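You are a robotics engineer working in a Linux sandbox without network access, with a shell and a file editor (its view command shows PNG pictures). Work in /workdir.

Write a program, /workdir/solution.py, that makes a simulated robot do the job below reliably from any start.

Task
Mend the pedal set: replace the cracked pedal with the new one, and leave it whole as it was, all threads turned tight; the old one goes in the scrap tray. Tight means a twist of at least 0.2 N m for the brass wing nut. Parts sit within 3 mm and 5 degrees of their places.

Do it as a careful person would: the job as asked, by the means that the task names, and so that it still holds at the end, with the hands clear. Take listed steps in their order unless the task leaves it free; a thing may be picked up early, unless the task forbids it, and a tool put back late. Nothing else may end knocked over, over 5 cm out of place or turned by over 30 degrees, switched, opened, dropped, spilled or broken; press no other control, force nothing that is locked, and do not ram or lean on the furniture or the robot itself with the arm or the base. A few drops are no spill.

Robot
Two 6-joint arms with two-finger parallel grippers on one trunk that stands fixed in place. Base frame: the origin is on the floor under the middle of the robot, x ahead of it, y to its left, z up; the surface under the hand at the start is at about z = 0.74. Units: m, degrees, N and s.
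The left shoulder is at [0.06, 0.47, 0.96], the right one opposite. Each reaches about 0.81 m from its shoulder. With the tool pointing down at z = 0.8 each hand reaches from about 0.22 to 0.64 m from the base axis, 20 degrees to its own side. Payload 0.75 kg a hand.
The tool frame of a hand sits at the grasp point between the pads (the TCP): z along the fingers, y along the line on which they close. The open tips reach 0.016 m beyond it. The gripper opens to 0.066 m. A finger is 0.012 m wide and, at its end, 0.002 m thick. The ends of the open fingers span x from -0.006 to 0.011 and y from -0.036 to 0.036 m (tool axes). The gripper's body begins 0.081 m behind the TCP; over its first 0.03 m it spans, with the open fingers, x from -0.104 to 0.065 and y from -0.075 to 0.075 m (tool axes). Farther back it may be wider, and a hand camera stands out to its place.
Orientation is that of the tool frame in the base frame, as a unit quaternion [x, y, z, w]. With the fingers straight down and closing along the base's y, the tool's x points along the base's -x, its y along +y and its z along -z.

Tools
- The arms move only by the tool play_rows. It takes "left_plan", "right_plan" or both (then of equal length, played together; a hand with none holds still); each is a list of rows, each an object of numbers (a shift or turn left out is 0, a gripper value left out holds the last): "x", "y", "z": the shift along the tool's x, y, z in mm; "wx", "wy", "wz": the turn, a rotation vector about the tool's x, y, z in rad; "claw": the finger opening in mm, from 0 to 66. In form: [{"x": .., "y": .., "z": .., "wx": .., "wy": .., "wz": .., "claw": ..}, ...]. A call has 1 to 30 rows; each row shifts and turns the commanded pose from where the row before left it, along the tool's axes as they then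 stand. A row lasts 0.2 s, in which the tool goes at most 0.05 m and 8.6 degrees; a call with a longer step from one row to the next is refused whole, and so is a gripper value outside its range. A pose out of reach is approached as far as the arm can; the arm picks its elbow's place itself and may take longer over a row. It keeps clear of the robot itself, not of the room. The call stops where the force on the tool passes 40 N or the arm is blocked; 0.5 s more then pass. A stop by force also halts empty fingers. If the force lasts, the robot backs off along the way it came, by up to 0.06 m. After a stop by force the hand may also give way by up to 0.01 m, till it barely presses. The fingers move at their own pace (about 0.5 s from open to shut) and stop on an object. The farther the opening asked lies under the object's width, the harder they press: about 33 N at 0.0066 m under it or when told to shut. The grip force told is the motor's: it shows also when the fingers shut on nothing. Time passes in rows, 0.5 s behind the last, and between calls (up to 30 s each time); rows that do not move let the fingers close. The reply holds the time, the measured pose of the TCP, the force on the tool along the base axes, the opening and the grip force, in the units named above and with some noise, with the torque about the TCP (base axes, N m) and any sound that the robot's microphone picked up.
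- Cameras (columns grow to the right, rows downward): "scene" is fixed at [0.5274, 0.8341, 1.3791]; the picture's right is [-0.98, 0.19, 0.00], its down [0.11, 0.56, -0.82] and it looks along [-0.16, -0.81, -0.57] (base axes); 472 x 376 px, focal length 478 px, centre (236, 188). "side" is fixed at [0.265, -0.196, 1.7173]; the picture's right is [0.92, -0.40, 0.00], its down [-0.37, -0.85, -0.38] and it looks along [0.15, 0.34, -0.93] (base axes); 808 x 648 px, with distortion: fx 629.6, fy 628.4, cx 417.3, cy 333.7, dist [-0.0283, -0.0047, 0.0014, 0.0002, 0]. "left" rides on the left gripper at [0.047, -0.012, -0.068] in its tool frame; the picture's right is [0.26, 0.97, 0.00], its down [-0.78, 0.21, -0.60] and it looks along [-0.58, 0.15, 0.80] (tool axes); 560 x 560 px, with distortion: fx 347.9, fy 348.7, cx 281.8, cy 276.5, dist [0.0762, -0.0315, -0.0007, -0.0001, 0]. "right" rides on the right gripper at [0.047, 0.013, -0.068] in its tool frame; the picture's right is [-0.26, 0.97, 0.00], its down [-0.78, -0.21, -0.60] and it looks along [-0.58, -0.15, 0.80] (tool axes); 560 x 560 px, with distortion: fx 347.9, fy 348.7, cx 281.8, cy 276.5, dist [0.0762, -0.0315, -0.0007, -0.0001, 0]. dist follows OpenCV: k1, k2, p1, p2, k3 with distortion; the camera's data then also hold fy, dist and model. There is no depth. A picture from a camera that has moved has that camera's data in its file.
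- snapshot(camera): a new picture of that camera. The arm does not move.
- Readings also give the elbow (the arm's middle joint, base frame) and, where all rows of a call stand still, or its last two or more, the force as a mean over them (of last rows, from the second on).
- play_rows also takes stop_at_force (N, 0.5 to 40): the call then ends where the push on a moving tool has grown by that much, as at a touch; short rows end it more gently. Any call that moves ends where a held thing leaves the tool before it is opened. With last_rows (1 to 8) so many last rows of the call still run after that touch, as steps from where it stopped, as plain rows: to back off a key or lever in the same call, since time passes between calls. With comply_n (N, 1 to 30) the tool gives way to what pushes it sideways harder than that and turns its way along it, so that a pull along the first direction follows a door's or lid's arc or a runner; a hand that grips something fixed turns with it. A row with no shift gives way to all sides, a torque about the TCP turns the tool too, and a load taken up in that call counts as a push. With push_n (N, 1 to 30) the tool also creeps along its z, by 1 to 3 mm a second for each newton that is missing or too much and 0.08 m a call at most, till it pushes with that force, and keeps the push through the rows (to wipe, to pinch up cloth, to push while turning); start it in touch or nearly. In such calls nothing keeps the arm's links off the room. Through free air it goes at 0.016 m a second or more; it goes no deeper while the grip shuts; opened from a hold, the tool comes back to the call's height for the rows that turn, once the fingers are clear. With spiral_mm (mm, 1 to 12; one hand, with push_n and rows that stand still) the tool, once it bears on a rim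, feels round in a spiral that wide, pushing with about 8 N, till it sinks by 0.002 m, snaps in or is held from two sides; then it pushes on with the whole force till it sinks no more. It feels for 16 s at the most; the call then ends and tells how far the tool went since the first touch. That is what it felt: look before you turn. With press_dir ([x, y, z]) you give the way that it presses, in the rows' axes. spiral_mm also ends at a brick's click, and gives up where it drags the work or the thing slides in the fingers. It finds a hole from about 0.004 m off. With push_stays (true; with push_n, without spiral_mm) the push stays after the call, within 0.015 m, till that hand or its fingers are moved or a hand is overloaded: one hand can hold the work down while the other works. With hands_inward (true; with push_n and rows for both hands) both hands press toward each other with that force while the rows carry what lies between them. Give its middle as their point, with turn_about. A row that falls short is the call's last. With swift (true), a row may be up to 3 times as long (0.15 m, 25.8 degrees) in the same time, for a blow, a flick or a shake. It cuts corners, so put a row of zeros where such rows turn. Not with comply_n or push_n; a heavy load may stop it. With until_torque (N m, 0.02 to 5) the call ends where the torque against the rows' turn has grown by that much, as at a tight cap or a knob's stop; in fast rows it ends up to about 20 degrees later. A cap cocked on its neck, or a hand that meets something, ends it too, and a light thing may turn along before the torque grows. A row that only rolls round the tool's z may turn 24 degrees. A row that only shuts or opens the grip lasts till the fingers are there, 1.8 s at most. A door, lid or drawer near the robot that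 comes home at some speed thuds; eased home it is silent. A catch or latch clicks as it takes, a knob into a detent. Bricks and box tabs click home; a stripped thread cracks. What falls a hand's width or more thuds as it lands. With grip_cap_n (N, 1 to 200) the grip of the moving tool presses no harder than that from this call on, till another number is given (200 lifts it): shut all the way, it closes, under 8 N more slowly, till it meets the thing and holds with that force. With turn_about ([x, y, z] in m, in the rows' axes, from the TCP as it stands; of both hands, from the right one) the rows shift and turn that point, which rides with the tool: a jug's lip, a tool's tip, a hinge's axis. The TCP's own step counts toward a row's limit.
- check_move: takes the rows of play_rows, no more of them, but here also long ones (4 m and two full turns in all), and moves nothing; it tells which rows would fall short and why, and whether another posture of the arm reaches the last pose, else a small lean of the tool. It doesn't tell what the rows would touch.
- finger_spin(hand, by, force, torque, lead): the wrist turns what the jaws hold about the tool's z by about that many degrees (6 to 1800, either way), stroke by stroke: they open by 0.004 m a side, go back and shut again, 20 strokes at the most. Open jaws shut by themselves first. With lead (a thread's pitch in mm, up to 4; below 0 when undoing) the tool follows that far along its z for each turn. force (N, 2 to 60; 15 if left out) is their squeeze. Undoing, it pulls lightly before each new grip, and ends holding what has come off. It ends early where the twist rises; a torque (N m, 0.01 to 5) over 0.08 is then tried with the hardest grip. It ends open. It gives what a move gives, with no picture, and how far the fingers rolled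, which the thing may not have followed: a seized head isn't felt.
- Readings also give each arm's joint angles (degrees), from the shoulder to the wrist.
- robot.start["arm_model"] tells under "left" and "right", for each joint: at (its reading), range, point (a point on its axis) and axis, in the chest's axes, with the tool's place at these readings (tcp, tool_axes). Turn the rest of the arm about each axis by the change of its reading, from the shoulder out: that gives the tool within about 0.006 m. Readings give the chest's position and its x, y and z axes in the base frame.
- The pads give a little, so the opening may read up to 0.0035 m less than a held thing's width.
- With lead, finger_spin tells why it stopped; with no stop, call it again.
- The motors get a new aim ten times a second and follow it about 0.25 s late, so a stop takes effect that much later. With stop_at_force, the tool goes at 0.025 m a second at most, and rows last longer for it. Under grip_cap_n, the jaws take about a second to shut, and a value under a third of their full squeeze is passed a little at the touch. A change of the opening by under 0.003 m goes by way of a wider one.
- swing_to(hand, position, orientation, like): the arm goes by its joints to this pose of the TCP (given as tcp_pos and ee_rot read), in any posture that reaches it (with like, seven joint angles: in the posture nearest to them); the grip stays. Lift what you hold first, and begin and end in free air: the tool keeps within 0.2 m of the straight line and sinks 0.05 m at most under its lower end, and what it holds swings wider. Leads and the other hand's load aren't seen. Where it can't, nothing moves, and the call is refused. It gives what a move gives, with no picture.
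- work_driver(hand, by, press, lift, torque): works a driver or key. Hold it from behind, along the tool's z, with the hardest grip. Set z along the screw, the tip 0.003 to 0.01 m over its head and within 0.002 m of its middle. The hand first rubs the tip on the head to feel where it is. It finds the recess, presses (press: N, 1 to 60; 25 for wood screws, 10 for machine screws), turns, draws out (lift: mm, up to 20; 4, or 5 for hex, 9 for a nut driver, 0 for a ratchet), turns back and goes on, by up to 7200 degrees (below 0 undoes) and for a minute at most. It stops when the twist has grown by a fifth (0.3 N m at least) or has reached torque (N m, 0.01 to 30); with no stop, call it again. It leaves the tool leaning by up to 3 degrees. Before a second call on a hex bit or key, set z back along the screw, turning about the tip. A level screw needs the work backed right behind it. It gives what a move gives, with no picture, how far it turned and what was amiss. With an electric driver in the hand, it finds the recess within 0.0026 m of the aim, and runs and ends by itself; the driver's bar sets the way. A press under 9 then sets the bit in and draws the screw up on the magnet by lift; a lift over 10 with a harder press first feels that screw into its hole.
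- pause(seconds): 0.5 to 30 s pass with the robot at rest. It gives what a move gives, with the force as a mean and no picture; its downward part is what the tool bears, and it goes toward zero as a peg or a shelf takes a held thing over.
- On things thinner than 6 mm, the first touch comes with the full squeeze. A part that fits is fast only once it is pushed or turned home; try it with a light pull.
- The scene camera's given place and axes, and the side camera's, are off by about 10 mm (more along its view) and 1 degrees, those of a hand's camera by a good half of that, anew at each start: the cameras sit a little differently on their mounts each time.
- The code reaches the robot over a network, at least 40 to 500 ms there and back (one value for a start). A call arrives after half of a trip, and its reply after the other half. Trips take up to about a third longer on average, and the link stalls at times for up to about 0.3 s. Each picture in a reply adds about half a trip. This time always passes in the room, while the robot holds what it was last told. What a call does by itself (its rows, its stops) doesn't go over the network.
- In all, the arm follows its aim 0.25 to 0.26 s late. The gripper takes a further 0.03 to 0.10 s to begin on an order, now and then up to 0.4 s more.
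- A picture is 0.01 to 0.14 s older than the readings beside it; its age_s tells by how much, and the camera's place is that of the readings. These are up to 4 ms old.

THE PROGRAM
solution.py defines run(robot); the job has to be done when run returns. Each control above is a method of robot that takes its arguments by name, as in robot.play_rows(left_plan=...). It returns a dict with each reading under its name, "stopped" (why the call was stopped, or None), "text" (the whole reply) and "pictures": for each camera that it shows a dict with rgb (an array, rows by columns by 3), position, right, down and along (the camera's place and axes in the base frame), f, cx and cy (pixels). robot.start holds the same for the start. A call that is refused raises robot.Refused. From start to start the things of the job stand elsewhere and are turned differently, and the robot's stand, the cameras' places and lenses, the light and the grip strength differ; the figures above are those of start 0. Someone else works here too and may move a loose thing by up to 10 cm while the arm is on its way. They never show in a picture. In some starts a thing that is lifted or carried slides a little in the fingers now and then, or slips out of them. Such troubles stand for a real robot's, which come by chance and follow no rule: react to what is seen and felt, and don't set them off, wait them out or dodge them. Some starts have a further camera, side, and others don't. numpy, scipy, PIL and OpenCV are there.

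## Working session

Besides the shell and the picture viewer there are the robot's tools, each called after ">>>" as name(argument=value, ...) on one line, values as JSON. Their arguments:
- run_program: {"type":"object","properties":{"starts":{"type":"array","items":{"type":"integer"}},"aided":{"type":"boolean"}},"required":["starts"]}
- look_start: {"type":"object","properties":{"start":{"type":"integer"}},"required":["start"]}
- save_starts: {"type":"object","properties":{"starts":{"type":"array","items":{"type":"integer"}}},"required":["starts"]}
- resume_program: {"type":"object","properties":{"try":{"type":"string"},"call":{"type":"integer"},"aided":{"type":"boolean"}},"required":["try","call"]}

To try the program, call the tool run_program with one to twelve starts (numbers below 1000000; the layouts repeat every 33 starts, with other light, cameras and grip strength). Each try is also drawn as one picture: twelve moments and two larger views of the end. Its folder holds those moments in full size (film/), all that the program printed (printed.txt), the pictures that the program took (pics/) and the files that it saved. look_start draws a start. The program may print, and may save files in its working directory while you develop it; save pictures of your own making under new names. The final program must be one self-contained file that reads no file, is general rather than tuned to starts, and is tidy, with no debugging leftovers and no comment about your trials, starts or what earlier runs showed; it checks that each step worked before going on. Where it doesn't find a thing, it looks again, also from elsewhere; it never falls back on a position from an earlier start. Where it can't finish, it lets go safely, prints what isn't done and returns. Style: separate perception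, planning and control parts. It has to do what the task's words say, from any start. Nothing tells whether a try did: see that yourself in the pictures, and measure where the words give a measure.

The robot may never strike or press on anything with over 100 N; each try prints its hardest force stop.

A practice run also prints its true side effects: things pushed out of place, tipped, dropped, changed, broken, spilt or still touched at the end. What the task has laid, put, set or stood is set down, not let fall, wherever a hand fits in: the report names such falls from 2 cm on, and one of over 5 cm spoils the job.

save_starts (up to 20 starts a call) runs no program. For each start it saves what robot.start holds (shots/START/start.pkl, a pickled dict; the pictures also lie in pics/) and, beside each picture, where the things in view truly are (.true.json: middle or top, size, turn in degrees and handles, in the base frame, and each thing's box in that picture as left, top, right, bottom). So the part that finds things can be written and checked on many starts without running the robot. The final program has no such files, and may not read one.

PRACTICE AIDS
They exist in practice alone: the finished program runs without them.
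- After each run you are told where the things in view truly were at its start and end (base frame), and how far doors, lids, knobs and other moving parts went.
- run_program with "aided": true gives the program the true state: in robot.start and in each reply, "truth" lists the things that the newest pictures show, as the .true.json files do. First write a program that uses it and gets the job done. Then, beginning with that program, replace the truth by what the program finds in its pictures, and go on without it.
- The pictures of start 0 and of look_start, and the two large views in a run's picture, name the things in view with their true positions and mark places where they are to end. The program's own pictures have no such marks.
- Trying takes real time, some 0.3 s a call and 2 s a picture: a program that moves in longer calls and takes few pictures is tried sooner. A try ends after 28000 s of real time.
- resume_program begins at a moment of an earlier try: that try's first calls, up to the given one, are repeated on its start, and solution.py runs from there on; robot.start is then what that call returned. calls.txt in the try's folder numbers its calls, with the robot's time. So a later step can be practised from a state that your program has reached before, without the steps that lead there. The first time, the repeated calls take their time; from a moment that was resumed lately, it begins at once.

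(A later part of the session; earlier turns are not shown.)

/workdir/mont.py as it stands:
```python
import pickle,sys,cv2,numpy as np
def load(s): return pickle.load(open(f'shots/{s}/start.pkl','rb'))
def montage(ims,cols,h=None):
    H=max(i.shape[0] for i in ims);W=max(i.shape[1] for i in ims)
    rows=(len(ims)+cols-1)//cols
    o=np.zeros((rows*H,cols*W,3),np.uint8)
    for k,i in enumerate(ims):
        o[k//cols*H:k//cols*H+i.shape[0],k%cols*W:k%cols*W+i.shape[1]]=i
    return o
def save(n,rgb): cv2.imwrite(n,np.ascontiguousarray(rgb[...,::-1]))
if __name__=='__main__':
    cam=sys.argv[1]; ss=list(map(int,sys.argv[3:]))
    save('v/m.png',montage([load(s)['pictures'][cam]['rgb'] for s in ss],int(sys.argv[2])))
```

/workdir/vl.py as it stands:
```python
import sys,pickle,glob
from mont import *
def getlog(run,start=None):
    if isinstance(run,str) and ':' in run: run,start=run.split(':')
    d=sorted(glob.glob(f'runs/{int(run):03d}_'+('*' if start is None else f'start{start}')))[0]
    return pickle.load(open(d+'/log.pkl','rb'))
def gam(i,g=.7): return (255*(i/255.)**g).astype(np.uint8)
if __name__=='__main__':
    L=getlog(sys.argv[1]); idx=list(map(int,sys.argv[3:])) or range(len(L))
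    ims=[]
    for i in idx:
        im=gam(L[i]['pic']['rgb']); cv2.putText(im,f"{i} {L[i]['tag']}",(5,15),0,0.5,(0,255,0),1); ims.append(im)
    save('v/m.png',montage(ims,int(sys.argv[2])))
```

```bash
cd /workdir && cat build.py devlib.py xl.py dev.py
```

```text
import glob,sys,base64,zlib
HEAD='''from typing import NamedTuple

import cv2
import numpy as np
from scipy.spatial.transform import Rotation

'''
def source(extra=()):
    out=HEAD+''.join(open(f).read() for f in sorted(glob.glob('src/*.py')))
    for f in extra:
        if f.endswith('.pkl'): out+='STATE=%r\n'%base64.b64encode(zlib.compress(open(f,'rb').read())).decode()
        else: out+=open(f).read()
    return out
if __name__=='__main__': open('solution.py','w').write(source(sys.argv[1:]).rstrip()+'\n')
# ---- dev only ----
import pickle,base64,zlib
np.set_printoptions(precision=2,suppress=True,linewidth=200)
class Spy:
    """counts calls, logs pictures"""
    def __init__(s,robot,n=0): s.robot=robot; s.start=robot.start; s.n=n; s.log=[]; s.last=robot.start; s.Refused=robot.Refused; s.truth={}; s.tag=''; s.note(robot.start)
    def note(s,r):
        new={}
        for t in r.get('truth') or []: new.setdefault(t['name'],[]).append(t)
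        s.truth.update(new)
    def __getattr__(s,name):
        if name.startswith('__'): raise AttributeError(name)
        def f(**k):
            s.n+=1; r=getattr(s.robot,name)(**k); s.note(r)
            if name=='snapshot': s.log.append(dict(tag=s.tag,cam=k['camera'],pic=r['pictures'][k['camera']],n=s.n,truth=r.get('truth'),r={a:b for a,b in s.last.items() if a not in('pictures','text','truth')}))
            elif 'left_tcp_pos' in r:
                s.last=r; x=s.extra()
                if x: print('  [%d]'%s.n,*x)
            return r
        return f
    def extra(s): return [l for l in s.last['text'].split('\n') if l.strip() and not l.startswith(('left_','right_','chest','t:','left joints','right joints','stops so far'))]
    def dump(s): pickle.dump(s.log,open('log.pkl','wb'))
    def T(s,name,k=0):
        t=s.truth[name][k]; return level(*t['centre'][:2],BENCH,rad(t['yaw']))
    def tell(s,*names):
        for n in names:
            for t in s.truth.get(n,[]): print('    truth',n,t.get('centre'),t.get('size'),t.get('yaw'),t.get('tilt'),t.get('foot_top_z'))
_look=Arm.look
def _logged(self):
    v=_look(self); self.robot.log[-1].update(joints=v.joints,width=v.width,offsets=self.offsets.copy(),mount=self.mount.copy(),tool=v.tool); return v
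Arm.look=_logged
class _P(pickle.Pickler):
    def persistent_id(s,o): return 'robot' if isinstance(o,Spy) else None
    def reducer_override(s,o):
        if isinstance(o,type) and globals().get(o.__name__) is o and o.__module__==Spy.__module__: return (eval,('__import__("builtins")._G["%s"]'%o.__name__,))
        return NotImplemented
class _U(pickle.Unpickler):
    def persistent_load(s,i): return s.spy
import builtins,io; builtins._G=globals()
def checkpoint(spy,state,name):
    with open(f'state_{name}.pkl','wb') as f: _P(f).dump((spy.n,spy.truth,state))
    print('CHECKPOINT',name,'call',spy.n)
def restore(spy):
    u=_U(io.BytesIO(zlib.decompress(base64.b64decode(STATE)))); u.spy=spy; spy.n,t,state=u.load(); t.update(spy.truth); spy.truth=t; return state
def show(A,tag='',H=np.eye(4)):
    T=inv(H)@A.pose; print(tag,'p',T[:3,3]*1e3,'z',np.degrees(T[:2,2]),'yaw %.1f'%np.degrees(np.arctan2(-T[1,0],-T[0,0])),'F',A.force,'T',A.torque,'w',A.width)
def viewpoint(arm, target, distance, yaw, pitch=0.0, lean=0.0):
    R = rotation([0, 0, yaw]) @ rotation([0, pitch, 0]) @ rotation([lean, 0, 0]) @ DOWN_AXES
    return frame(R, np.array(target) - R @ apply(arm.mount, distance * unit([0, -0.18, 1])))
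def gaze(A,target,dist,yaw,pitch=0,lean=0,zmin=.87):
    T=viewpoint(A,target,dist,rad(yaw),rad(pitch),rad(lean))
    if A.margin(T)<.005 or T[2,3]<zmin or apply(T,[0,0,-.1])[0]>.58: print('skip',yaw,pitch,lean,dist,'%.3f'%A.margin(T),T[:3,3]); return None
    A.go(T,step=.04); return A.look()
def calib(A,H,shape):
    c=apply(H,[0,0,.05]); V=[gaze(A,c,*a) for a in ((.3,0,0,0),(.28,70,15,15),(.26,130,25,0),(.3,-70,15,-15),(.26,-130,25,0),(.26,0,20,0))]; V=[v for v in V if v]
    A.mount,f=find_mount(A.hand,V,A.width); print('mount',untwist(inv(camera_mount(A.hand))@A.mount)*1e3,f.share)
    V=[A.settle(v) for v in V]; A.offsets,H,f=find_offsets(A.chain,A.mount,A.offsets,V,shape,H); print('offsets',np.degrees(A.offsets),np.degrees(f.spread[:6]),np.array(f.shares),H[:3,3]); assert f.share>.7
    return H
def relocate(A,V,shape,H,reaches=(12,8,5,3,2)):
    f=refine(V,shape,lambda x,v:inv(v.pose)@H@level(x[0],x[1],0,x[2]),np.zeros(3),[.01,.01,.05],reaches=reaches); print('  moved',f.x*1e3,'share %.2f'%f.share,f.count); assert f.share>.6
    return H@level(f.x[0],f.x[1],0,f.x[2])
def best(A,poses): return max(poses,key=A.margin)
def unscrew(A,H,k):
    u,v=STUDS[k]; yaw=min((0,np.pi),key=lambda y:abs(A.solve(H@downward([u,v,.1],y))[5]+A.chain.roll_sense*-np.pi/2))
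    P=lambda z: H@downward([u,v,z],yaw)
    A.go(P(.17)); A.claw(.046); A.go(P(.125),.001); H=relocate(A,[A.look()],closed_shape(),H); A.go(P(.100),.0007,step=.01); z=.0925; A.go(P(z),.0005,step=.003)
    for i in range(20):
        A.claw(0); p0=apply(inv(H),A.pose[:3,3])*1e3; w=A.width
        A.roll(-np.pi); p1=apply(inv(H),A.pose[:3,3])*1e3; p2=p1
        if i>=11:
            A.play([{'z':-5}]*2); p2=apply(inv(H),A.pose[:3,3])*1e3
        print(i,p0,p1,p2,w); assert w>.01
        if p2[2]-p1[2]>5: break
        if i>=11: A.play([{'z':5}]*2)
        A.claw(.046); A.roll(np.pi); z+=.0005; A.go(P(z),.001)
    A.go(shift(z=.05)@A.pose); A.look()
    return H
def put(A,T,width):
    A.go(shift(z=max(.03,A.pose[2,3]-T[2,3]))@T); A.go(shift(z=.012)@T,.001); A.go(T,step=.003); show(A,'put'); A.go(shift(z=-.004)@T,step=.003); show(A,'put'); A.claw(width); A.go(shift(z=.08)@T)
import build,pickle,glob,json
exec(compile(build.source(),'src','exec'))
from mont import load,montage,save
from vl import getlog,gam
np.set_printoptions(precision=3,suppress=True,linewidth=200)
def chain_of(st,h): return Chain(st['arm_model'][h],frame(np.array(st['chest axes']).T,st['chest position']))
def draw(V,S,T,im=None,z=1,col=(0,255,0),org=(0,0),nrm=0):
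    if im is None: im=cv2.resize(gam(V.rgb),None,fx=z,fy=z,interpolation=cv2.INTER_CUBIC)
    P,uv,n,t=S.outline(V,T); f=lambda a:tuple(np.round(((a-org+.5)*z-.5)*8).astype(int).tolist())
    for a,b in zip(uv,n):
        cv2.circle(im,f(a),8,col,-1,cv2.LINE_AA,3)
        if nrm: cv2.line(im,f(a),f(a+nrm*b),(255,0,0),1,cv2.LINE_AA,3)
    return im
def truthT(truth,name='housing cover'):
    t=[t for t in truth if t['name']==name][0]; return level(*t['centre'][:2],.74,rad(t['yaw']))
def views(run,idx=None):
    L=getlog(run); out=[]
    for i in (idx if idx is not None else range(len(L))):
        e=L[i]; V=View(e['pic']); V.e=e
        if 'tool' in e: V.tool=e['tool']; V.joints=e['joints']; V.width=e['width']; V.pose=e['tool']@e['mount']; V.mount=e['mount']; hide_fingers(V,e['mount'],e['width'])
        out.append(V)
    return out
def ortho(V,T,xr,yr,z,res=.00025,grid=.01,mask=False):
    xs=np.arange(xr[0],xr[1],res)+res/2; ys=np.arange(yr[1],yr[0],-res)-res/2
    X,Y=np.meshgrid(xs,ys); uv=V.project(apply(T,np.stack([X,Y,np.full_like(X,z)],-1))).astype(np.float32)
    im=cv2.remap(gam(V.rgb),uv,None,cv2.INTER_CUBIC)
    if grid:
        for x in np.arange(np.ceil(xr[0]/grid),xr[1]/grid):
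            for y in np.arange(np.ceil(yr[0]/grid),yr[1]/grid):
                p=(int((x*grid-xr[0])/res),int((yr[1]-y*grid)/res)); cv2.circle(im,p,2 if x%5==0 and y%5==0 else 1,(255,0,0) if x==0 or y==0 else (0,255,0),-1)
    return im
def state(path):
    import io,builtins
    class U(pickle.Unpickler):
        def persistent_load(s,i): return None
    builtins._G=globals(); return U(open(path,'rb')).load()[2]
def fit_shape(make,p0,obs,prior=.002,reaches=(8,5,3,2,2),pp=(.006,.006,1e-5,1e-5,1e-5,.03),jit=(.0004,.0015),fixed=()):
    """obs: list of (views, T). returns params, poses"""
    names=list(p0); p=np.array([p0[n] for n in names],float); Ts=[T for _,T in obs]; n=len(p); VV=[(g,v) for g,(vs,_) in enumerate(obs) for v in vs]
    x=np.r_[p,np.zeros(6*len(obs)+6*len(VV))]; x0=x.copy(); W=1/np.r_[[1e-6 if k in fixed else prior for k in names],np.tile(pp,len(obs)),np.tile(np.repeat(jit,3),len(VV))]**2
    for reach in reaches:
      for sc in (reach/2,reach/4):
        S=make(**dict(zip(names,x[:n]))); D=[]
        for e in np.eye(n):
            t=make(**dict(zip(names,x[:n]+1e-8*e))).table; D.append((t[:,:3]-S.table[:,:3])/1e-8 if len(t)==len(S.table) else 0*S.table[:,:3])
        S.table=np.c_[S.table,np.hstack(D)]; Hm=np.diag(W); g=W*(x0-x); sh=[]; TT=[]
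        for k,(gi,v) in enumerate(VV):
            a=n+6*gi; b=n+6*len(obs)+6*k; T=twist(x[b:b+6])@inv(v.pose)@Ts[gi]@twist(x[a:a+6]); TT.append(T)
            P,uv,nr,rows=S.outline(v,T); off,st=v.edges(uv,nr,reach,rows[:,12:15]);
            s=st/(1+(off/sc)**2); pk=np.arange(len(P)),s.argmax(1); gap=off[pk]; w=s[pk]/max(sc,.6)**2; sh.append(((abs(gap)<1.2)&(st[pk]>0)).mean())
            C=apply(T,P); sl=nr*v.focal/C[:,2:]; sl=np.c_[sl,-(sl*C[:,:2]).sum(1)/C[:,2]]; so=sl@T[:3,:3]
            J=np.c_[(rows[:,18:].reshape(len(P),n,3)*so[:,None]).sum(2),so,np.cross(P,so),sl,np.cross(C,sl)]; c=np.r_[np.arange(n),a+np.arange(6),b+np.arange(6)]
            Hm[np.ix_(c,c)]+=J.T@(J*w[:,None]); g[c]+=J.T@(w*gap)
        x=x+np.linalg.solve(Hm,g)
    sd=np.sqrt(np.diag(np.linalg.inv(Hm)))
    print(' '.join('%s=%.2f(%.2f)'%(k,a*1e3,b*1e3) for k,a,b in zip(names,x,sd))); print('shares',np.array(sh))
    return dict(zip(names,x[:n])),[Ts[g]@twist(x[n+6*g:n+6*g+6]) for g in range(len(obs))],[(v,T) for (_,v),T in zip(VV,TT)]
def sheet(S,VT,cols=3,size=520,name='v/m.png'):
    ims=[]
    for v,T in VT:
        uv=S.outline(v,T)[1]; c=(uv.min(0)+uv.max(0))/2; r=max((uv.max(0)-uv.min(0)).max()/2+10,30); z=size/(2*r); o=c-r
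        im=cv2.warpAffine(gam(v.rgb),np.array([[z,0,(.5-o[0])*z-.5],[0,z,(.5-o[1])*z-.5]]),(size,size),flags=cv2.INTER_CUBIC); ims.append(draw(v,S,T,im,z,org=o))
    save(name,montage(ims,cols))
```

```bash
cd /workdir && for f in t6.py t7.py t8.py t13.py t14.py e.py vl.py mont.py tab.py; do echo "#### $f"; cat $f; done; ls runs; python3 tab.py
```

```text
#### t6.py
from dev import *
def circle(r,n,c=(0,0)): a=np.arange(n)*2*np.pi/n; return np.c_[np.cos(a),np.sin(a)]*r+c
def nut(r,h,rb,t,x1,z1,x2,z2,x3,z3,x4,z4,x5,z5):
    S=Shape(); S.ring([0,0,h],r,20,bevel=.0005,crease=True); S.ring([0,0,0],r,20,face=-UP,bevel=.0005); S.prism(circle(r,20),0,h,'s',step=.002)
    S.ring([0,0,h],rb,12,hole=True,crease=True,contrast=-BRIGHTER); S.box([-.005,-.005,0],[.005,.005,h],'')
    w=Shape(); o=[(.006,.003),(x1,z1),(x2,z2),(x3,z3),(x4,z4),(x5,z5),(.0055,h)]; w.prism(o,-t,t,'tsb',step=.002); w.table=w.table[w.table[:,0]>.0072]
    w.box([.006,.008,-t],[.017,.016,t],'')
    for a in (0,np.pi): S.include(w,level(0,0,0,a)@frame(rotation([np.pi/2,0,0])))
    return S
V=views(14,range(4)); V2=views(11,[7]); 
p=dict(r=.007,h=.0094,rb=.003,t=.0014,x1=.014,z1=.006,x2=.019,z2=.012,x3=.019,z3=.016,x4=.016,z4=.019,x5=.011,z5=.0175)
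T=level(.284,.3275,.74,rad(-113))
f=refine(V,nut(**p),lambda x,v:inv(v.pose)@T@level(x[0],x[1],0,x[2]),np.zeros(3),[.005,.005,.05],reaches=(14,10,6,4,2)); T=T@level(*f.x[:2],0,f.x[2]); print(T[:3,3],f.share)
p,Ts,VT=fit_shape(nut,p,[(V+V2,T)],reaches=(5,4,3,2,2))
sheet(nut(**p),VT[:4],4,400)
ims=[cv2.imread('v/m.png')[...,::-1]]
ims.append(montage([ortho(VT[i][0],VT[i][0].pose@VT[i][1]@frame(rotation([np.pi/2,0,0])),(-.024,.024),(-.002,.022),s*.0014,res=.00006,grid=.005) for i,s in((0,1),(0,-1),(2,1),(2,-1))],2)[:,:1600])
save('v/m.png',np.vstack(ims))
#### t7.py
from dev import *
def pedal(w,h,y0,y1,ky,kr,kh,pr,pl,pz,py,ph,**v):
    S=Shape(); S.box([-w,y0,0],[w,y1,h],'',); S.prism([(-w,y0),(w,y0),(w,y1),(-w,y1)],0,h,'tb',bevel=.0005,contrast=BLUER); S.table=S.table[S.table[:,1]>y0+.001]
    S.ring([0,ky,kh],kr,16,bevel=.0005); S.box([-.005,ky-.005,h],[.005,ky+.005,kh],'')
    o=[(-.0073,-.0823)]+[(v[f'x{i}'],v[f'y{i}_']) for i in range(8)]+[(.0074,-.0823)]
    p=Shape(); p.prism(o,0,ph,'tb',bevel=.001,contrast=BLUER,step=.004); p.table=p.table[p.table[:,1]<-.1]; S.include(p)
    q=Shape(); a=np.arange(12)*np.pi/6; q.prism(np.c_[np.cos(a),np.sin(a)]*pr,.009,pl,'ts',step=.003); 
    for s in (1,-1): S.include(q,frame(rotation([0,s*np.pi/2,0]),[0,py,pz]))
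    return S
p=dict(w=.0075,h=.0141,y0=-.0821,y1=.0931,ky=.084,kr=.0068,kh=.021,pr=.0027,pl=.0191,pz=.0071,py=.018,ph=.007)
for i,(a,b) in enumerate([(-.0055,-.1216),(-.0014,-.1376),(.0037,-.1478),(.0106,-.1528),(.0218,-.1526),(.0292,-.1468),(.0317,-.1376),(.0278,-.1225)]): p[f'x{i}']=a; p[f'y{i}_']=b
def planar(V,S,T,reaches=(20,14,10,6,4,2)):
    f=refine(V,S,lambda x,v:inv(v.pose)@T@level(x[0],x[1],0,x[2]),np.zeros(3),[.01,.01,.05],reaches=reaches); T=T@level(*f.x[:2],0,f.x[2]); print(T[:3,3],np.degrees(yaw_of(T)),f.share); return T
V=views(13,[13,14,17,18,19,20]); T=planar(V,pedal(**p),level(.415,.037,.74,rad(-90)))
V2=views(12,[3,5,8,11])+views(13,[4]); T2=planar(V2,pedal(**p),level(.381,-.015,.74,rad(78))@shift(-.0065,.03))
p,Ts,VT=fit_shape(pedal,p,[(V,T),(V2,T2)],reaches=(5,4,3,2,2),fixed=('y0','py'))
sheet(pedal(**p),[VT[i] for i in (2,3,4,5,6,8)],3)
#### t8.py
from dev import *
def planar(V,S,T,reaches=(20,14,10,6,4,2)):
    f=refine(V,S,lambda x,v:inv(v.pose)@T@level(x[0],x[1],0,x[2]),np.zeros(3),[.01,.01,.05],reaches=reaches); T=T@level(*f.x[:2],0,f.x[2]); print(T[:3,3],np.degrees(yaw_of(T)),f.share); return T
def walls(L,W,top,fi,bi,ei,sl,by0,by1,bz,bg,be,sx,sy,sz,sr):
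    S=Shape(); cuts=[-L,-.06-sl,-.06+sl,-sl,sl,.06-sl,.06+sl,L]
    for a,b in zip(cuts[::2],cuts[1::2]):
        for lo,hi in ((-W,fi),(bi,W)): S.box([a,lo,0],[b,hi,top],'t',crease=True,bevel=.0005)
    for a,b in ((-L,-ei),(ei,L)): S.box([a,fi,0],[b,bi,top],'t',crease=True,bevel=.0005)
    t=S.table; S.table=t[~((abs(t[:,0])>ei+.001)&(abs(t[:,0])<L-.001)&(abs(t[:,1])<W-.001))]
    for a,b in ((-be,-.06-bg),(-.06+bg,-bg),(bg,.06-bg),(.06+bg,be)): S.box([a,by0,0],[b,by1,bz],'t',crease=True,contrast=-BRIGHTER,step=.004)
    for s in(-1,1): S.ring([s*sx,sy,sz],sr,10,weight=1,bevel=.0005)
    for x in (-.06,0): S.box([x-.008,-.1,.029],[x+.008,.093,.042],'')
    return S
p=dict(L=.125,W=.0675,top=.056,fi=-.05,bi=.0525,ei=.11,sl=.0101,by0=.006,by1=.03,bz=.044,bg=.009,be=.1061,sx=.092,sy=.018,sz=.085,sr=.0026)
V=views(13,[4,5,6,11,12,13,14,15,16])+views(14,[4,5]); T=planar(V[3:],walls(**p),level(.4455,.219,.74,rad(-90)))
p,Ts,VT=fit_shape(walls,p,[(V[:3],T),(V[3:],T)],reaches=(5,4,3,2,2),fixed=())
sheet(walls(**p),[VT[i] for i in (3,4,5)],3,name='v/a.png')
def bar(L,W,h,hx,hr):
    S=Shape(); S.box([-L,-W,0],[L,W,h],'tsb',bevel=.0003)
    for s in(-1,1): S.ring([s*hx,0,h],hr,12,hole=True,crease=True,contrast=-BRIGHTER)
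    return S
p=dict(L=.106,W=.012,h=.012,hx=.092,hr=.0033)
V=views(13,[4,5,11,12,14]); T=planar(V,bar(**p),level(.576,.204,.74,rad(-91)))
p,Ts,VT1=fit_shape(bar,p,[(V,T)],reaches=(5,4,3,2,2)); Sb=bar(**p)
def cover(L,W,h,hx,hy,hr,bv,sz,sr,bl,bw):
    S=Shape(); S.box([-L,-W,0],[L,W,h],'tb',bevel=.0025,step=.006,contrast=BLUER)
    for s in(-1,1): S.ring([s*hx,hy,h],hr,12,hole=True,crease=True,contrast=-BRIGHTER); S.ring([s*.026,0,sz],sr,24,hole=True,crease=True,contrast=-BRIGHTER)
    S.box([-bl,-bw,h],[bl,bw,sz],'t',bevel=.003)
    return S
p=dict(L=.125,W=.0675,h=.016,hx=.092,hy=.018,hr=.0033,bv=0,sz=.0384,sr=.0108,bl=.046,bw=.021)
V=views(11,[11,12,13,14]); A,B,H,G=state('runs/011_start28/state_cover_up.pkl')
p,Ts,VT2=fit_shape(cover,p,[(V[:2],H@shift(z=.056)),([V[2]],H@shift(z=.056)),([V[3]],V[3].tool@inv(V[2].tool)@H@shift(z=.056))],reaches=(7,5,4,3,2,2),fixed=('h','L','W','bv'),pp=(.002,.002,.0005,.003,.003,.02)); Sc=cover(**p)
sheet(Sb,[VT1[0]],1,name='v/b.png'); sheet(Sc,[VT2[1],VT2[3]],2,name='v/c.png')
REDDER=unit([2,-1,-1])
def tray(L,W,h,L0,W0):
    S=Shape(); c=.008
    for z,l,w,f in ((h,L,W,UP),(0,L0,W0,-UP)):
        for s in(-1,1):
            S.line([-l+c,s*w,z],[l-c,s*w,z],[0,s,0],f,step=.008,contrast=-REDDER,bevel=.001); S.line([s*l,-w+c,z],[s*l,w-c,z],[s,0,0],f,contrast=-REDDER,bevel=.001)
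    return S
p=dict(L=.15,W=.0475,h=.028,L0=.15,W0=.0475)
A,B,H=state('runs/014_start28/state_x.pkl'); V=[B.settle(v) for v in views(14,range(6,14))]
o,T,f=find_offsets(B.chain,B.mount,B.offsets,V,tray(**p),level(.427,-.202,.74,0)); print(np.degrees(o),np.degrees(f.spread[:6]),T[:3,3],f.shares); B.offsets=o; V=[B.settle(v) for v in V]
p,Ts,VT=fit_shape(tray,p,[(V,T)],reaches=(4,3,2,2)); sheet(tray(**p),[VT[i] for i in (0,2,6)],3,name='v/d.png')
I=lambda n:cv2.imread(f'v/{n}.png'); cv2.imwrite('v/m.png',np.vstack([I('a'),np.hstack([I('b'),I('c')]),I('d')]))
#### t13.py
from dev import *
REDDER=unit([2,-1,-1])
def tray(bt=.001,bb=.003,l=.15,w=.0475):
    S=Shape(); c=.01
    for z,f,b in ((.028,UP,bt),(0,-UP,bb)):
        for s in(-1,1):
            S.line([-l+c,s*w,z],[l-c,s*w,z],[0,s,0],f,step=.008,contrast=-REDDER,bevel=b); S.line([s*l,-w+c,z],[s*l,w-c,z],[s,0,0],f,contrast=-REDDER,bevel=b)
    return S
def prep(run,s,h='right'):
    L=getlog(f'{run}:{s}'); st=load(s); ch=chain_of(st,h); Vs=[View(e['pic']) for e in L]; M,f=find_mount(h,Vs[::4],.066); print('mount share',f.share)
    for e,V in zip(L,Vs):
        r=e['r']; V.e=e; V.q={'pic':e['joints'],'read':ch.inverse(frame(Rotation.from_quat(r[h+'_ee_rot']).as_matrix(),r[h+'_tcp_pos']),e['joints'])}; V.clear(); hide_fingers(V,M,.066)
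    return ch,M,Vs,L
if __name__=='__main__':
  for s in (6,24):
    ch,M,Vs,L=prep(15,s)
    tr=[t for e in L for t in e['truth'] if t['name']=='housing cover'][0]; x0=[*tr['centre'][:2],rad(tr['yaw'])]
    print('pic-read',np.degrees(np.mean([V.q['pic']-V.q['read'] for V in Vs],0)))
    for mode in ('read','pic'):
        def place(x,V): return inv(ch.forward(V.q[mode]+x[:6])@M)@level(x[6],x[7],.74,x[8])
        f=refine(Vs[:22],closed_shape(),place,np.r_[np.zeros(6),x0],np.r_[rad([.4,.3,.3,1.5,1.5,1.5]),.02,.02,.05],reaches=(30,24,16,10,6,4,2.5,2)); res=[]
        for V in Vs[:22]:
            T=place(f.x,V); g=refine([V],closed_shape(),lambda x,V:T@twist(x),np.zeros(6),[.01]*3+[.03]*3,reaches=(4,2.5,2),jitter=(1e-6,1e-6)); res.append(g.x)
        print(s,mode,np.degrees(f.x[:6]),(f.x[6:]-x0)*1e3,'share %.2f'%f.share,'res',np.median(np.abs(res),0)*1.48e3)
    tr=[t for e in L for t in e['truth'] if t['name']=='scrap tray'][0]; x0=[*tr['centre'][:2],rad(tr['yaw']+90)]
    g=refine(Vs[22:],tray(),place,np.r_[np.zeros(6),x0],np.r_[rad([.4,.3,.3,1.5,1.5,1.5]),.02,.02,.05],reaches=(30,24,16,10,6,4,2.5,2))
    print('tray',np.degrees(g.x[:6]),(g.x[6:]-x0)*1e3,np.array(g.shares))
#### t14.py
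from t13 import *
obs=[]
for s in (6,24):
    ch,M,Vs,L=prep(15,s); mode='pic'
    tr=[t for e in L for t in e['truth'] if t['name']=='housing cover'][0]; x0=[*tr['centre'][:2],rad(tr['yaw'])]
    def place(x,V): return inv(ch.forward(V.q[mode]+x[:6])@M)@level(x[6],x[7],.74,x[8])
    f=refine(Vs[:22],closed_shape(),place,np.r_[np.zeros(6),x0],np.r_[rad([1e-4,.3,.3,1.5,1.5,2.5]),.02,.02,.05],reaches=(30,24,16,10,6,4,2.5,2))
    for V in Vs: V.pose=ch.forward(V.q[mode]+f.x[:6])@M
    tr=[t for e in L for t in e['truth'] if t['name']=='scrap tray'][0]; T=level(*tr['centre'][:2],.74,rad(tr['yaw']+90))
    g=refine(Vs[22:],tray(),lambda x,v:inv(v.pose)@T@level(x[0],x[1],0,x[2]),np.zeros(3),[.01,.01,.05],reaches=(20,12,8,4)); T=T@level(*g.x[:2],0,g.x[2]); obs.append((Vs[22:],T))
    for v in Vs[22:]:
        _,uv,n,r=tray().outline(v,inv(v.pose)@T); off,st=v.edges(uv,n,8,r[:,12:15]); k=np.round(r[:,6:12]).astype(int); print('  ',apply(inv(T),v.pose[:3,3]).round(2),[(''.join('-0+'[a+1] for a in u[[0,1,5]]),round(float(np.median(off[(k==u).all(1),0])),1)) for u in np.unique(k,axis=0)])
sheet(tray(),[(obs[0][0][i],inv(obs[0][0][i].pose)@obs[0][1]) for i in (0,2)],2,800)
#### e.py
def run(robot):
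    R=Spy(robot); A=Arm(R,'left'); B=Arm(R,'right'); rng=np.random.default_rng(1)
    try:
        A.go(downward([.3,.55,1.0]))
        for name,z,n in (('housing cover',.79,22),('brass scrap',.75,12)):
            t=R.truth[name][0]; c=[*t.get('centre',t.get('top'))[:2],z]; R.tag=name; k=0; P=[]
            while len(P)<n:
                T=viewpoint(B,c,rng.uniform(.2,.33),rng.uniform(-2.5,2.5),rng.uniform(-.35,.45),rng.uniform(-.3,.3))
                if B.margin(T)>.012 and T[2,3]>.89 and apply(T,[0,0,-.1])[0]<.53 and T[2,2]<-.85: P.append(T)
            for T in sorted(P,key=lambda T:B.solve(T)[5]): B.go(T,step=.04); B.look()
    finally: R.dump()
#### vl.py
import sys,pickle,glob
from mont import *
def getlog(run,start=None):
    if isinstance(run,str) and ':' in run: run,start=run.split(':')
    d=sorted(glob.glob(f'runs/{int(run):03d}_'+('*' if start is None else f'start{start}')))[0]
    return pickle.load(open(d+'/log.pkl','rb'))
def gam(i,g=.7): return (255*(i/255.)**g).astype(np.uint8)
if __name__=='__main__':
    L=getlog(sys.argv[1]); idx=list(map(int,sys.argv[3:])) or range(len(L))
    ims=[]
    for i in idx:
        im=gam(L[i]['pic']['rgb']); cv2.putText(im,f"{i} {L[i]['tag']}",(5,15),0,0.5,(0,255,0),1); ims.append(im)
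    save('v/m.png',montage(ims,int(sys.argv[2])))
#### mont.py
import pickle,sys,cv2,numpy as np
def load(s): return pickle.load(open(f'shots/{s}/start.pkl','rb'))
def montage(ims,cols,h=None):
    H=max(i.shape[0] for i in ims);W=max(i.shape[1] for i in ims)
    rows=(len(ims)+cols-1)//cols
    o=np.zeros((rows*H,cols*W,3),np.uint8)
    for k,i in enumerate(ims):
        o[k//cols*H:k//cols*H+i.shape[0],k%cols*W:k%cols*W+i.shape[1]]=i
    return o
def save(n,rgb): cv2.imwrite(n,np.ascontiguousarray(rgb[...,::-1]))
if __name__=='__main__':
    cam=sys.argv[1]; ss=list(map(int,sys.argv[3:]))
    save('v/m.png',montage([load(s)['pictures'][cam]['rgb'] for s in ss],int(sys.argv[2])))
#### tab.py
import pickle,json,glob,os
import numpy as np
for s in range(33):
    d=pickle.load(open(f'shots/{s}/start.pkl','rb'))
    th={}
    for f in glob.glob(f'shots/{s}/pics/*.true.json'):
        for t in json.load(open(f))['things']:
            key=(t['name'],tuple(t.get('centre',t.get('top'))))
            th[key]=t
    print('==',s,list(d['pictures']), 'L',d['left_tcp_pos'],'R',d['right_tcp_pos'],'chest',d['chest position'], 'scene',d['pictures']['scene']['position'], d['pictures']['scene']['rgb'].shape, d['pictures']['left']['rgb'].shape,d['pictures']['left']['f'])
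    out=[]
    for (n,c),t in sorted(th.items()):
        if 'pedal' in n or 'scrap' in n:
            out.append(f"{n.replace(' pedal','').replace('pedal ','')}{list(c)}y{t['yaw']}")
    print('   ',' '.join(out))
003_start0
004_start0
005_start1
005_start28
005_start4
006_start28
007_start28
008_start28
009_start28
010_start28
011_start28
012_start28
013_start28
014_start28
015_start24
015_start6
== 0 ['scene', 'right', 'left', 'side'] L [0.3405, 0.4664, 1.0078] R [0.2833, 0.0427, 0.9708] chest [0.0001, -0.0001, 0.96] scene [0.5274 0.8341 1.3791] (376, 472, 3) (560, 560, 3) 347.9
    brass scrap[0.427, -0.202, 0.744]y-90.0 cracked[0.435, 0.215, 0.779]y-80.0 left[0.411, 0.345, 0.779]y-80.0 middle[0.423, 0.28, 0.779]y-80.0 new[0.591, 0.002, 0.75]y20.0 housing[0.452, 0.285, 0.783]y-80.0
== 1 ['scene', 'right', 'left', 'side'] L [0.4199, 0.3415, 1.0671] R [0.3408, -0.0893, 1.0053] chest [-0.0, 0.0001, 0.96] scene [0.0972 0.2128 2.0474] (376, 472, 3) (560, 560, 3) 347.9
    brass scrap[0.427, -0.202, 0.744]y-90.0 cracked[0.388, 0.124, 0.779]y-148.0 left[0.5, 0.195, 0.779]y-148.0 middle[0.444, 0.159, 0.779]y-148.0 new[0.476, -0.07, 0.75]y73.0 housing[0.46, 0.134, 0.783]y-148.0 scrap tray[0.427, -0.202, 0.754]y-90.0
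== 2 ['scene', 'right', 'left', 'side'] L [0.3342, 0.2523, 1.0783] R [0.3494, -0.0381, 1.0186] chest [0.0, -0.0, 0.9601] scene [ 0.1986 -0.9596  1.5651] (376, 472, 3) (560, 560, 3) 347.9
    brass scrap[0.427, -0.252, 0.744]y-90.0 cracked[0.375, 0.109, 0.779]y-125.0 left[0.452, 0.217, 0.779]y-125.0 middle[0.413, 0.163, 0.779]y-125.0 new[0.453, -0.074, 0.75]y-82.0 housing[0.437, 0.146, 0.783]y-125.0 scrap tray[0.427, -0.252, 0.754]y-90.0
== 3 ['scene', 'right', 'left', 'side'] L [0.3597, 0.2122, 0.9944] R [0.342, -0.0831, 1.0126] chest [0.0002, 0.0002, 0.9599] scene [-0.333   0.6056  2.1478] (376, 472, 3) (560, 560, 3) 347.9
    brass scrap[0.477, -0.352, 0.744]y-90.0 cracked[0.422, 0.028, 0.779]y-70.0 left[0.377, 0.153, 0.779]y-70.0 middle[0.4, 0.09, 0.779]y-70.0 new[0.54, -0.176, 0.75]y39.0 housing[0.428, 0.1, 0.783]y-70.0
== 4 ['scene', 'right', 'left', 'side'] L [0.3262, 0.2626, 1.0785] R [0.3421, -0.0847, 1.0374] chest [-0.0001, 0.0, 0.9601] scene [0.2727 0.7111 1.3125] (376, 472, 3) (560, 560, 3) 347.9
    brass scrap[0.427, -0.252, 0.744]y-90.0 cracked[0.431, 0.079, 0.779]y-68.0 left[0.381, 0.202, 0.779]y-68.0 middle[0.406, 0.14, 0.779]y-68.0 new[0.442, -0.088, 0.75]y-112.0 housing[0.434, 0.152, 0.783]y-68.0 scrap tray[0.427, -0.252, 0.754]y-90.0
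== 5 ['scene', 'right', 'left', 'side'] L [0.364, 0.2061, 1.0187] R [0.2853, -0.0406, 1.0472] chest [0.0, 0.0001, 0.96] scene [0.5469 0.633  1.436 ] (376, 472, 3) (560, 560, 3) 347.9
    brass scrap[0.427, -0.252, 0.744]y-90.0 cracked[0.489, 0.062, 0.779]y-76.0 left[0.457, 0.191, 0.779]y-76.0 middle[0.473, 0.127, 0.779]y-76.0 new[0.374, -0.079, 0.75]y-80.0 housing[0.502, 0.134, 0.783]y-76.0 scrap tray[0.427, -0.252, 0.754]y-90.0
== 6 ['scene', 'right', 'left', 'side'] L [0.2639, 0.1199, 1.0863] R [0.3124, -0.1647, 1.0389] chest [-0.0001, -0.0002, 0.96] scene [0.2297 0.5715 1.4095] (376, 472, 3) (560, 560, 3) 347.9
    brass scrap[0.477, -0.352, 0.744]y-90.0 cracked[0.391, -0.012, 0.779]y-120.0 left[0.456, 0.103, 0.779]y-120.0 middle[0.423, 0.045, 0.779]y-120.0 new[0.47, -0.21, 0.75]y-106.0 housing[0.449, 0.031, 0.783]y-120.0 scrap tray[0.477, -0.352, 0.754]y-90.0
== 7 ['scene', 'right', 'left', 'side'] L [0.4225, 0.4203, 1.0032] R [0.3509, 0.0088, 0.9711] chest [-0.0, -0.0, 0.96] scene [ 0.1078 -0.3153  1.6101] (376, 472, 3) (560, 560, 3) 347.9
    brass scrap[0.477, -0.202, 0.744]y-90.0 cracked[0.393, 0.267, 0.779]y-146.0 left[0.503, 0.34, 0.779]y-146.0 middle[0.448, 0.303, 0.779]y-146.0 new[0.522, 0.039, 0.75]y-74.0 housing[0.464, 0.279, 0.783]y-146.0 scrap tray[0.477, -0.202, 0.754]y-90.0
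== 8 ['scene', 'right', 'left', 'side'] L [0.416, 0.2317, 1.0105] R [0.3464, -0.0589, 1.0341] chest [0.0, 0.0001, 0.96] scene [ 0.1133 -0.823   1.6607] (376, 472, 3) (560, 560, 3) 347.9
    brass scrap[0.55, -0.214, 0.744]y81.0 cracked[0.516, 0.081, 0.779]y-84.0 left[0.503, 0.213, 0.779]y-84.0 middle[0.51, 0.147, 0.779]y-84.0 new[0.542, -0.055, 0.75]y-103.0 housing[0.539, 0.15, 0.783]y-84.0 scrap tray[0.55, -0.214, 0.754]y81.0
== 9 ['scene', 'right', 'left', 'side'] L [0.3446, 0.2375, 1.0817] R [0.3382, -0.0992, 1.0164] chest [0.0, -0.0001, 0.9601] scene [0.2644 0.6749 1.4128] (376, 472, 3) (560, 560, 3) 347.9
    brass scrap[0.427, -0.202, 0.744]y-90.0 cracked[0.37, 0.105, 0.779]y-134.0 left[0.462, 0.2, 0.779]y-134.0 middle[0.416, 0.153, 0.779]y-134.0 new[0.368, -0.069, 0.75]y-89.0 housing[0.438, 0.132, 0.783]y-134.0 scrap tray[0.427, -0.202, 0.754]y-90.0
== 10 ['scene', 'right', 'left', 'side'] L [0.3532, 0.2242, 1.0264] R [0.3339, -0.1144, 1.0501] chest [0.0, -0.0, 0.96] scene [ 0.7924 -0.4609  1.5858] (376, 472, 3) (560, 560, 3) 347.9
    brass scrap[0.527, -0.302, 0.744]y-90.0 cracked[0.487, 0.027, 0.779]y-55.0 left[0.41, 0.135, 0.779]y-55.0 middle[0.449, 0.081, 0.779]y-55.0 new[0.449, -0.152, 0.75]y-87.0 housing[0.473, 0.098, 0.783]y-55.0 scrap tray[0.527, -0.302, 0.754]y-90.0
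== 11 ['scene', 'right', 'left', 'side'] L [0.3296, 0.1287, 1.0166] R [0.3259, -0.1362, 1.0056] chest [-0.0002, -0.0001, 0.96] scene [ 0.7291 -0.4144  1.5857] (376, 472, 3) (560, 560, 3) 347.9
    brass scrap[0.427, -0.302, 0.744]y-90.0 cracked[0.445, 0.007, 0.779]y-61.0 left[0.382, 0.123, 0.779]y-61.0 middle[0.414, 0.065, 0.779]y-61.0 new[0.384, -0.145, 0.75]y-95.0 housing[0.44, 0.079, 0.783]y-61.0 scrap tray[0.427, -0.302, 0.754]y-90.0
== 12 ['scene', 'right', 'left', 'side'] L [0.3206, 0.1492, 1.0416] R [0.3441, -0.0716, 0.9722] chest [0.0, -0.0001, 0.96] scene [0.2691 0.6447 1.3319] (376, 472, 3) (560, 560, 3) 347.9
    brass scrap[0.477, -0.302, 0.744]y-90.0 cracked[0.531, 0.048, 0.779]y-66.0 left[0.477, 0.169, 0.779]y-66.0 middle[0.504, 0.109, 0.779]y-66.0 new[0.41, -0.147, 0.75]y-114.0 housing[0.531, 0.121, 0.783]y-66.0 scrap tray[0.477, -0.302, 0.754]y-90.0
== 13 ['scene', 'right', 'left', 'side'] L [0.2997, 0.1885, 1.0995] R [0.3372, -0.1003, 0.9724] chest [0.0001, -0.0001, 0.96] scene [0.4077 0.6403 1.3601] (376, 472, 3) (560, 560, 3) 347.9
    brass scrap[0.477, -0.352, 0.744]y-90.0 cracked[0.429, 0.048, 0.779]y-105.0 left[0.463, 0.176, 0.779]y-105.0 middle[0.446, 0.112, 0.779]y-105.0 new[0.42, -0.197, 0.75]y-122.0 housing[0.475, 0.104, 0.783]y-105.0 scrap tray[0.477, -0.352, 0.754]y-90.0
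== 14 ['scene', 'right', 'left', 'side'] L [0.4344, 0.3752, 1.05] R [0.2875, -0.0135, 1.0378] chest [0.0, 0.0001, 0.96] scene [ 0.0333 -0.7392  1.7428] (376, 472, 3) (560, 560, 3) 347.9
    brass scrap[0.427, -0.252, 0.744]y-90.0 cracked[0.493, 0.119, 0.779]y-57.0 left[0.42, 0.23, 0.779]y-57.0 middle[0.457, 0.174, 0.779]y-57.0 new[0.511, -0.068, 0.75]y-83.0 housing[0.482, 0.191, 0.783]y-57.0
== 15 ['scene', 'right', 'left', 'side'] L [0.2658, 0.1159, 1.0671] R [0.3323, -0.1183, 1.0496] chest [-0.0001, 0.0, 0.9599] scene [0.0579 0.5103 1.8675] (376, 472, 3) (560, 560, 3) 347.9
    brass scrap[0.427, -0.302, 0.744]y-90.0 cracked[0.429, 0.038, 0.779]y-111.0 left[0.477, 0.162, 0.779]y-111.0 middle[0.453, 0.1, 0.779]y-111.0 new[0.354, -0.153, 0.75]y-100.0 housing[0.481, 0.089, 0.783]y-111.0 scrap tray[0.427, -0.302, 0.754]y-90.0
== 16 ['scene', 'right', 'left', 'side'] L [0.3276, 0.261, 1.077] R [0.2872, -0.0202, 1.0556] chest [-0.0, -0.0001, 0.96] scene [0.1067 0.7844 1.7912] (376, 472, 3) (560, 560, 3) 347.9
    brass scrap[0.427, -0.302, 0.744]y-90.0 cracked[0.518, 0.133, 0.779]y-64.0 left[0.46, 0.252, 0.779]y-64.0 middle[0.489, 0.192, 0.779]y-64.0 new[0.486, -0.066, 0.75]y-78.0 housing[0.516, 0.205, 0.783]y-64.0 scrap tray[0.427, -0.302, 0.754]y-90.0
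== 17 ['scene', 'right', 'left', 'side'] L [0.4104, 0.3015, 1.036] R [0.3512, -0.0049, 0.9916] chest [0.0001, -0.0001, 0.9599] scene [0.0478 0.9357 1.649 ] (376, 472, 3) (560, 560, 3) 347.9
    brass scrap[0.427, -0.202, 0.744]y-90.0 cracked[0.448, 0.204, 0.779]y-143.0 left[0.553, 0.284, 0.779]y-143.0 middle[0.5, 0.244, 0.779]y-143.0 new[0.482, -0.044, 0.75]y101.0 housing[0.518, 0.22, 0.783]y-143.0 scrap tray[0.427, -0.202, 0.754]y-90.0
== 18 ['scene', 'right', 'left', 'side'] L [0.3324, 0.2933, 1.0861] R [0.3505, -0.0123, 0.9708] chest [-0.0001, -0.0002, 0.96] scene [0.1635 0.7697 1.8   ] (376, 472, 3) (560, 560, 3) 347.9
    brass scrap[0.477, -0.252, 0.744]y-90.0 cracked[0.592, 0.16, 0.779]y-37.0 left[0.485, 0.239, 0.779]y-37.0 middle[0.539, 0.2, 0.779]y-37.0 new[0.559, -0.013, 0.75]y-80.0 housing[0.556, 0.223, 0.783]y-37.0 scrap tray[0.477, -0.252, 0.754]y-90.0
== 19 ['scene', 'right', 'left', 'side'] L [0.328, 0.1314, 0.9996] R [0.2713, -0.1007, 1.0711] chest [-0.0, -0.0002, 0.96] scene [0.2171 0.6554 1.3999] (376, 472, 3) (560, 560, 3) 347.9
    brass scrap[0.427, -0.302, 0.744]y-90.0 cracked[0.435, 0.021, 0.779]y-107.0 left[0.473, 0.148, 0.779]y-107.0 middle[0.454, 0.085, 0.779]y-107.0 new[0.452, -0.149, 0.75]y-82.0 housing[0.482, 0.076, 0.783]y-107.0 scrap tray[0.427, -0.302, 0.754]y-90.0
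== 20 ['scene', 'right', 'left', 'side'] L [0.3489, 0.2895, 1.0859] R [0.3469, -0.0541, 0.9716] chest [-0.0, -0.0, 0.9598] scene [0.1018 0.6362 1.393 ] (376, 472, 3) (560, 560, 3) 347.9
    brass scrap[0.477, -0.202, 0.744]y-90.0 cracked[0.509, 0.178, 0.779]y-123.0 left[0.582, 0.289, 0.779]y-123.0 middle[0.545, 0.233, 0.779]y-123.0 new[0.453, -0.011, 0.75]y84.0 housing[0.57, 0.217, 0.783]y-123.0 scrap tray[0.477, -0.202, 0.754]y-90.0
== 21 ['scene', 'right', 'left', 'side'] L [0.3192, 0.1534, 1.01] R [0.3365, -0.1048, 0.9736] chest [0.0001, 0.0, 0.9602] scene [ 0.3067 -0.0542  1.7493] (376, 472, 3) (560, 560, 3) 347.9
    brass scrap[0.477, -0.252, 0.744]y-90.0 cracked[0.486, 0.037, 0.779]y-51.0 left[0.402, 0.14, 0.779]y-51.0 middle[0.444, 0.089, 0.779]y-51.0 new[0.529, -0.135, 0.75]y-97.0 housing[0.467, 0.108, 0.783]y-51.0 scrap tray[0.477, -0.252, 0.754]y-90.0
== 22 ['scene', 'right', 'left', 'side'] L [0.3613, 0.21, 1.0137] R [0.3484, -0.044, 1.0076] chest [-0.0001, 0.0, 0.9601] scene [0.2651 0.5279 1.5497] (376, 472, 3) (560, 560, 3) 347.9
    brass scrap[0.527, -0.252, 0.744]y-90.0 cracked[0.488, 0.162, 0.779]y-146.0 left[0.598, 0.236, 0.779]y-146.0 middle[0.543, 0.199, 0.779]y-146.0 new[0.601, -0.036, 0.75]y90.0 housing[0.56, 0.174, 0.783]y-146.0 scrap tray[0.527, -0.252, 0.754]y-90.0
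== 23 ['scene', 'right', 'left', 'side'] L [0.361, 0.378, 1.0091] R [0.348, -0.0487, 0.972] chest [-0.0001, 0.0003, 0.9599] scene [-0.0191  0.4337  1.5308] (376, 472, 3) (560, 560, 3) 347.9
    brass scrap[0.427, -0.252, 0.744]y-90.0 cracked[0.522, 0.156, 0.779]y-51.0 left[0.439, 0.259, 0.779]y-51.0 middle[0.481, 0.207, 0.779]y-51.0 new[0.387, -0.034, 0.75]y-89.0 housing[0.504, 0.226, 0.783]y-51.0 scrap tray[0.427, -0.252, 0.754]y-90.0
== 24 ['scene', 'right', 'left', 'side'] L [0.3194, 0.1529, 1.0475] R [0.3348, -0.1096, 0.9733] chest [-0.0002, 0.0001, 0.9601] scene [0.2877 0.6568 1.3256] (376, 472, 3) (560, 560, 3) 347.9
    brass scrap[0.477, -0.252, 0.744]y-90.0 cracked[0.416, -0.035, 0.779]y-84.0 left[0.402, 0.097, 0.779]y-84.0 middle[0.409, 0.031, 0.779]y-84.0 new[0.612, -0.03, 0.75]y11.0 housing[0.438, 0.034, 0.783]y-84.0 scrap tray[0.477, -0.252, 0.754]y-90.0
== 25 ['scene', 'right', 'left', 'side'] L [0.4109, 0.3622, 1.0237] R [0.2841, -0.0481, 1.051] chest [-0.0001, -0.0, 0.9598] scene [-0.4943 -0.7522  2.0291] (376, 472, 3) (560, 560, 3) 347.9
    brass scrap[0.477, -0.252, 0.744]y-90.0 cracked[0.478, 0.095, 0.779]y-39.0 left[0.375, 0.179, 0.779]y-39.0 middle[0.426, 0.137, 0.779]y-39.0 new[0.481, -0.141, 0.75]y-99.0 housing[0.445, 0.16, 0.783]y-39.0
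== 26 ['scene', 'right', 'left', 'side'] L [0.402, 0.2547, 1.0461] R [0.269, -0.1059, 1.065] chest [0.0002, -0.0, 0.96] scene [ 0.2199 -0.8518  1.7607] (376, 472, 3) (560, 560, 3) 347.9
    brass scrap[0.427, -0.302, 0.744]y-90.0 cracked[0.383, 0.033, 0.779]y-107.0 left[0.422, 0.16, 0.779]y-107.0 middle[0.402, 0.096, 0.779]y-107.0 new[0.488, -0.136, 0.75]y94.0 housing[0.431, 0.088, 0.783]y-107.0 scrap tray[0.427, -0.302, 0.754]y-90.0
== 27 ['scene', 'right', 'left', 'side'] L [0.3362, 0.4521, 1.023] R [0.3503, -0.0121, 0.9708] chest [0.0001, -0.0, 0.96] scene [ 0.7438 -0.4239  1.5498] (376, 472, 3) (560, 560, 3) 347.9
    brass scrap[0.477, -0.202, 0.744]y-90.0 cracked[0.439, 0.204, 0.779]y-75.0 left[0.404, 0.332, 0.779]y-75.0 middle[0.421, 0.268, 0.779]y-75.0 new[0.508, -0.016, 0.75]y-102.0 housing[0.45, 0.276, 0.783]y-75.0 scrap tray[0.477, -0.202, 0.754]y-90.0
== 28 ['scene', 'right', 'left', 'side'] L [0.3188, 0.3624, 1.0203] R [0.3511, -0.0156, 0.9985] chest [-0.0, 0.0, 0.96] scene [0.6068 0.8153 1.807 ] (376, 472, 3) (560, 560, 3) 347.9
    brass scrap[0.427, -0.202, 0.744]y-90.0 cracked[0.422, 0.151, 0.779]y-91.0 left[0.424, 0.284, 0.779]y-91.0 middle[0.423, 0.217, 0.779]y-91.0 new[0.381, -0.015, 0.75]y78.0 housing[0.453, 0.217, 0.783]y-91.0 scrap tray[0.427, -0.202, 0.754]y-90.0
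== 29 ['scene', 'right', 'left', 'side'] L [0.3785, 0.2712, 1.0654] R [0.2821, -0.0595, 1.0493] chest [-0.0, -0.0001, 0.96] scene [ 0.2427 -0.5673  1.4516] (376, 472, 3) (560, 560, 3) 347.9
    brass scrap[0.477, -0.202, 0.744]y-90.0 cracked[0.524, 0.061, 0.779]y-79.0 left[0.498, 0.191, 0.779]y-79.0 middle[0.511, 0.126, 0.779]y-79.0 new[0.448, -0.091, 0.75]y-86.0 housing[0.54, 0.131, 0.783]y-79.0 scrap tray[0.477, -0.202, 0.754]y-90.0
== 30 ['scene', 'right', 'left', 'side'] L [0.3369, 0.1053, 0.9731] R [0.3244, -0.1388, 1.0104] chest [-0.0001, 0.0001, 0.96] scene [0.279  0.6279 1.3515] (376, 472, 3) (560, 560, 3) 347.9
    brass scrap[0.427, -0.302, 0.744]y-90.0 cracked[0.466, -0.022, 0.779]y-46.0 left[0.373, 0.073, 0.779]y-46.0 middle[0.42, 0.025, 0.779]y-46.0 new[0.498, -0.186, 0.75]y-96.0 housing[0.441, 0.046, 0.783]y-46.0 scrap tray[0.427, -0.302, 0.754]y-90.0
== 31 ['scene', 'right', 'left', 'side'] L [0.3113, 0.1687, 1.0554] R [0.2722, -0.0965, 1.0616] chest [-0.0002, 0.0, 0.96] scene [0.207  0.7054 1.366 ] (376, 472, 3) (560, 560, 3) 347.9
    brass scrap[0.488, -0.225, 0.744]y84.0 cracked[0.359, 0.048, 0.779]y-108.0 left[0.4, 0.174, 0.779]y-108.0 middle[0.379, 0.111, 0.779]y-108.0 new[0.437, -0.11, 0.75]y-91.0 housing[0.407, 0.102, 0.783]y-108.0 scrap tray[0.488, -0.225, 0.754]y84.0
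== 32 ['scene', 'right', 'left', 'side'] L [0.3967, 0.2854, 1.0473] R [0.3499, -0.0242, 0.9715] chest [-0.0, 0.0, 0.9599] scene [ 0.1417 -0.8529  1.6611] (376, 472, 3) (560, 560, 3) 347.9
    brass scrap[0.477, -0.252, 0.744]y-90.0 cracked[0.551, 0.117, 0.779]y-53.0 left[0.472, 0.223, 0.779]y-53.0 middle[0.512, 0.17, 0.779]y-53.0 new[0.495, -0.07, 0.75]y-102.0 housing[0.535, 0.188, 0.783]y-53.0 scrap tray[0.477, -0.252, 0.754]y-90.0
```

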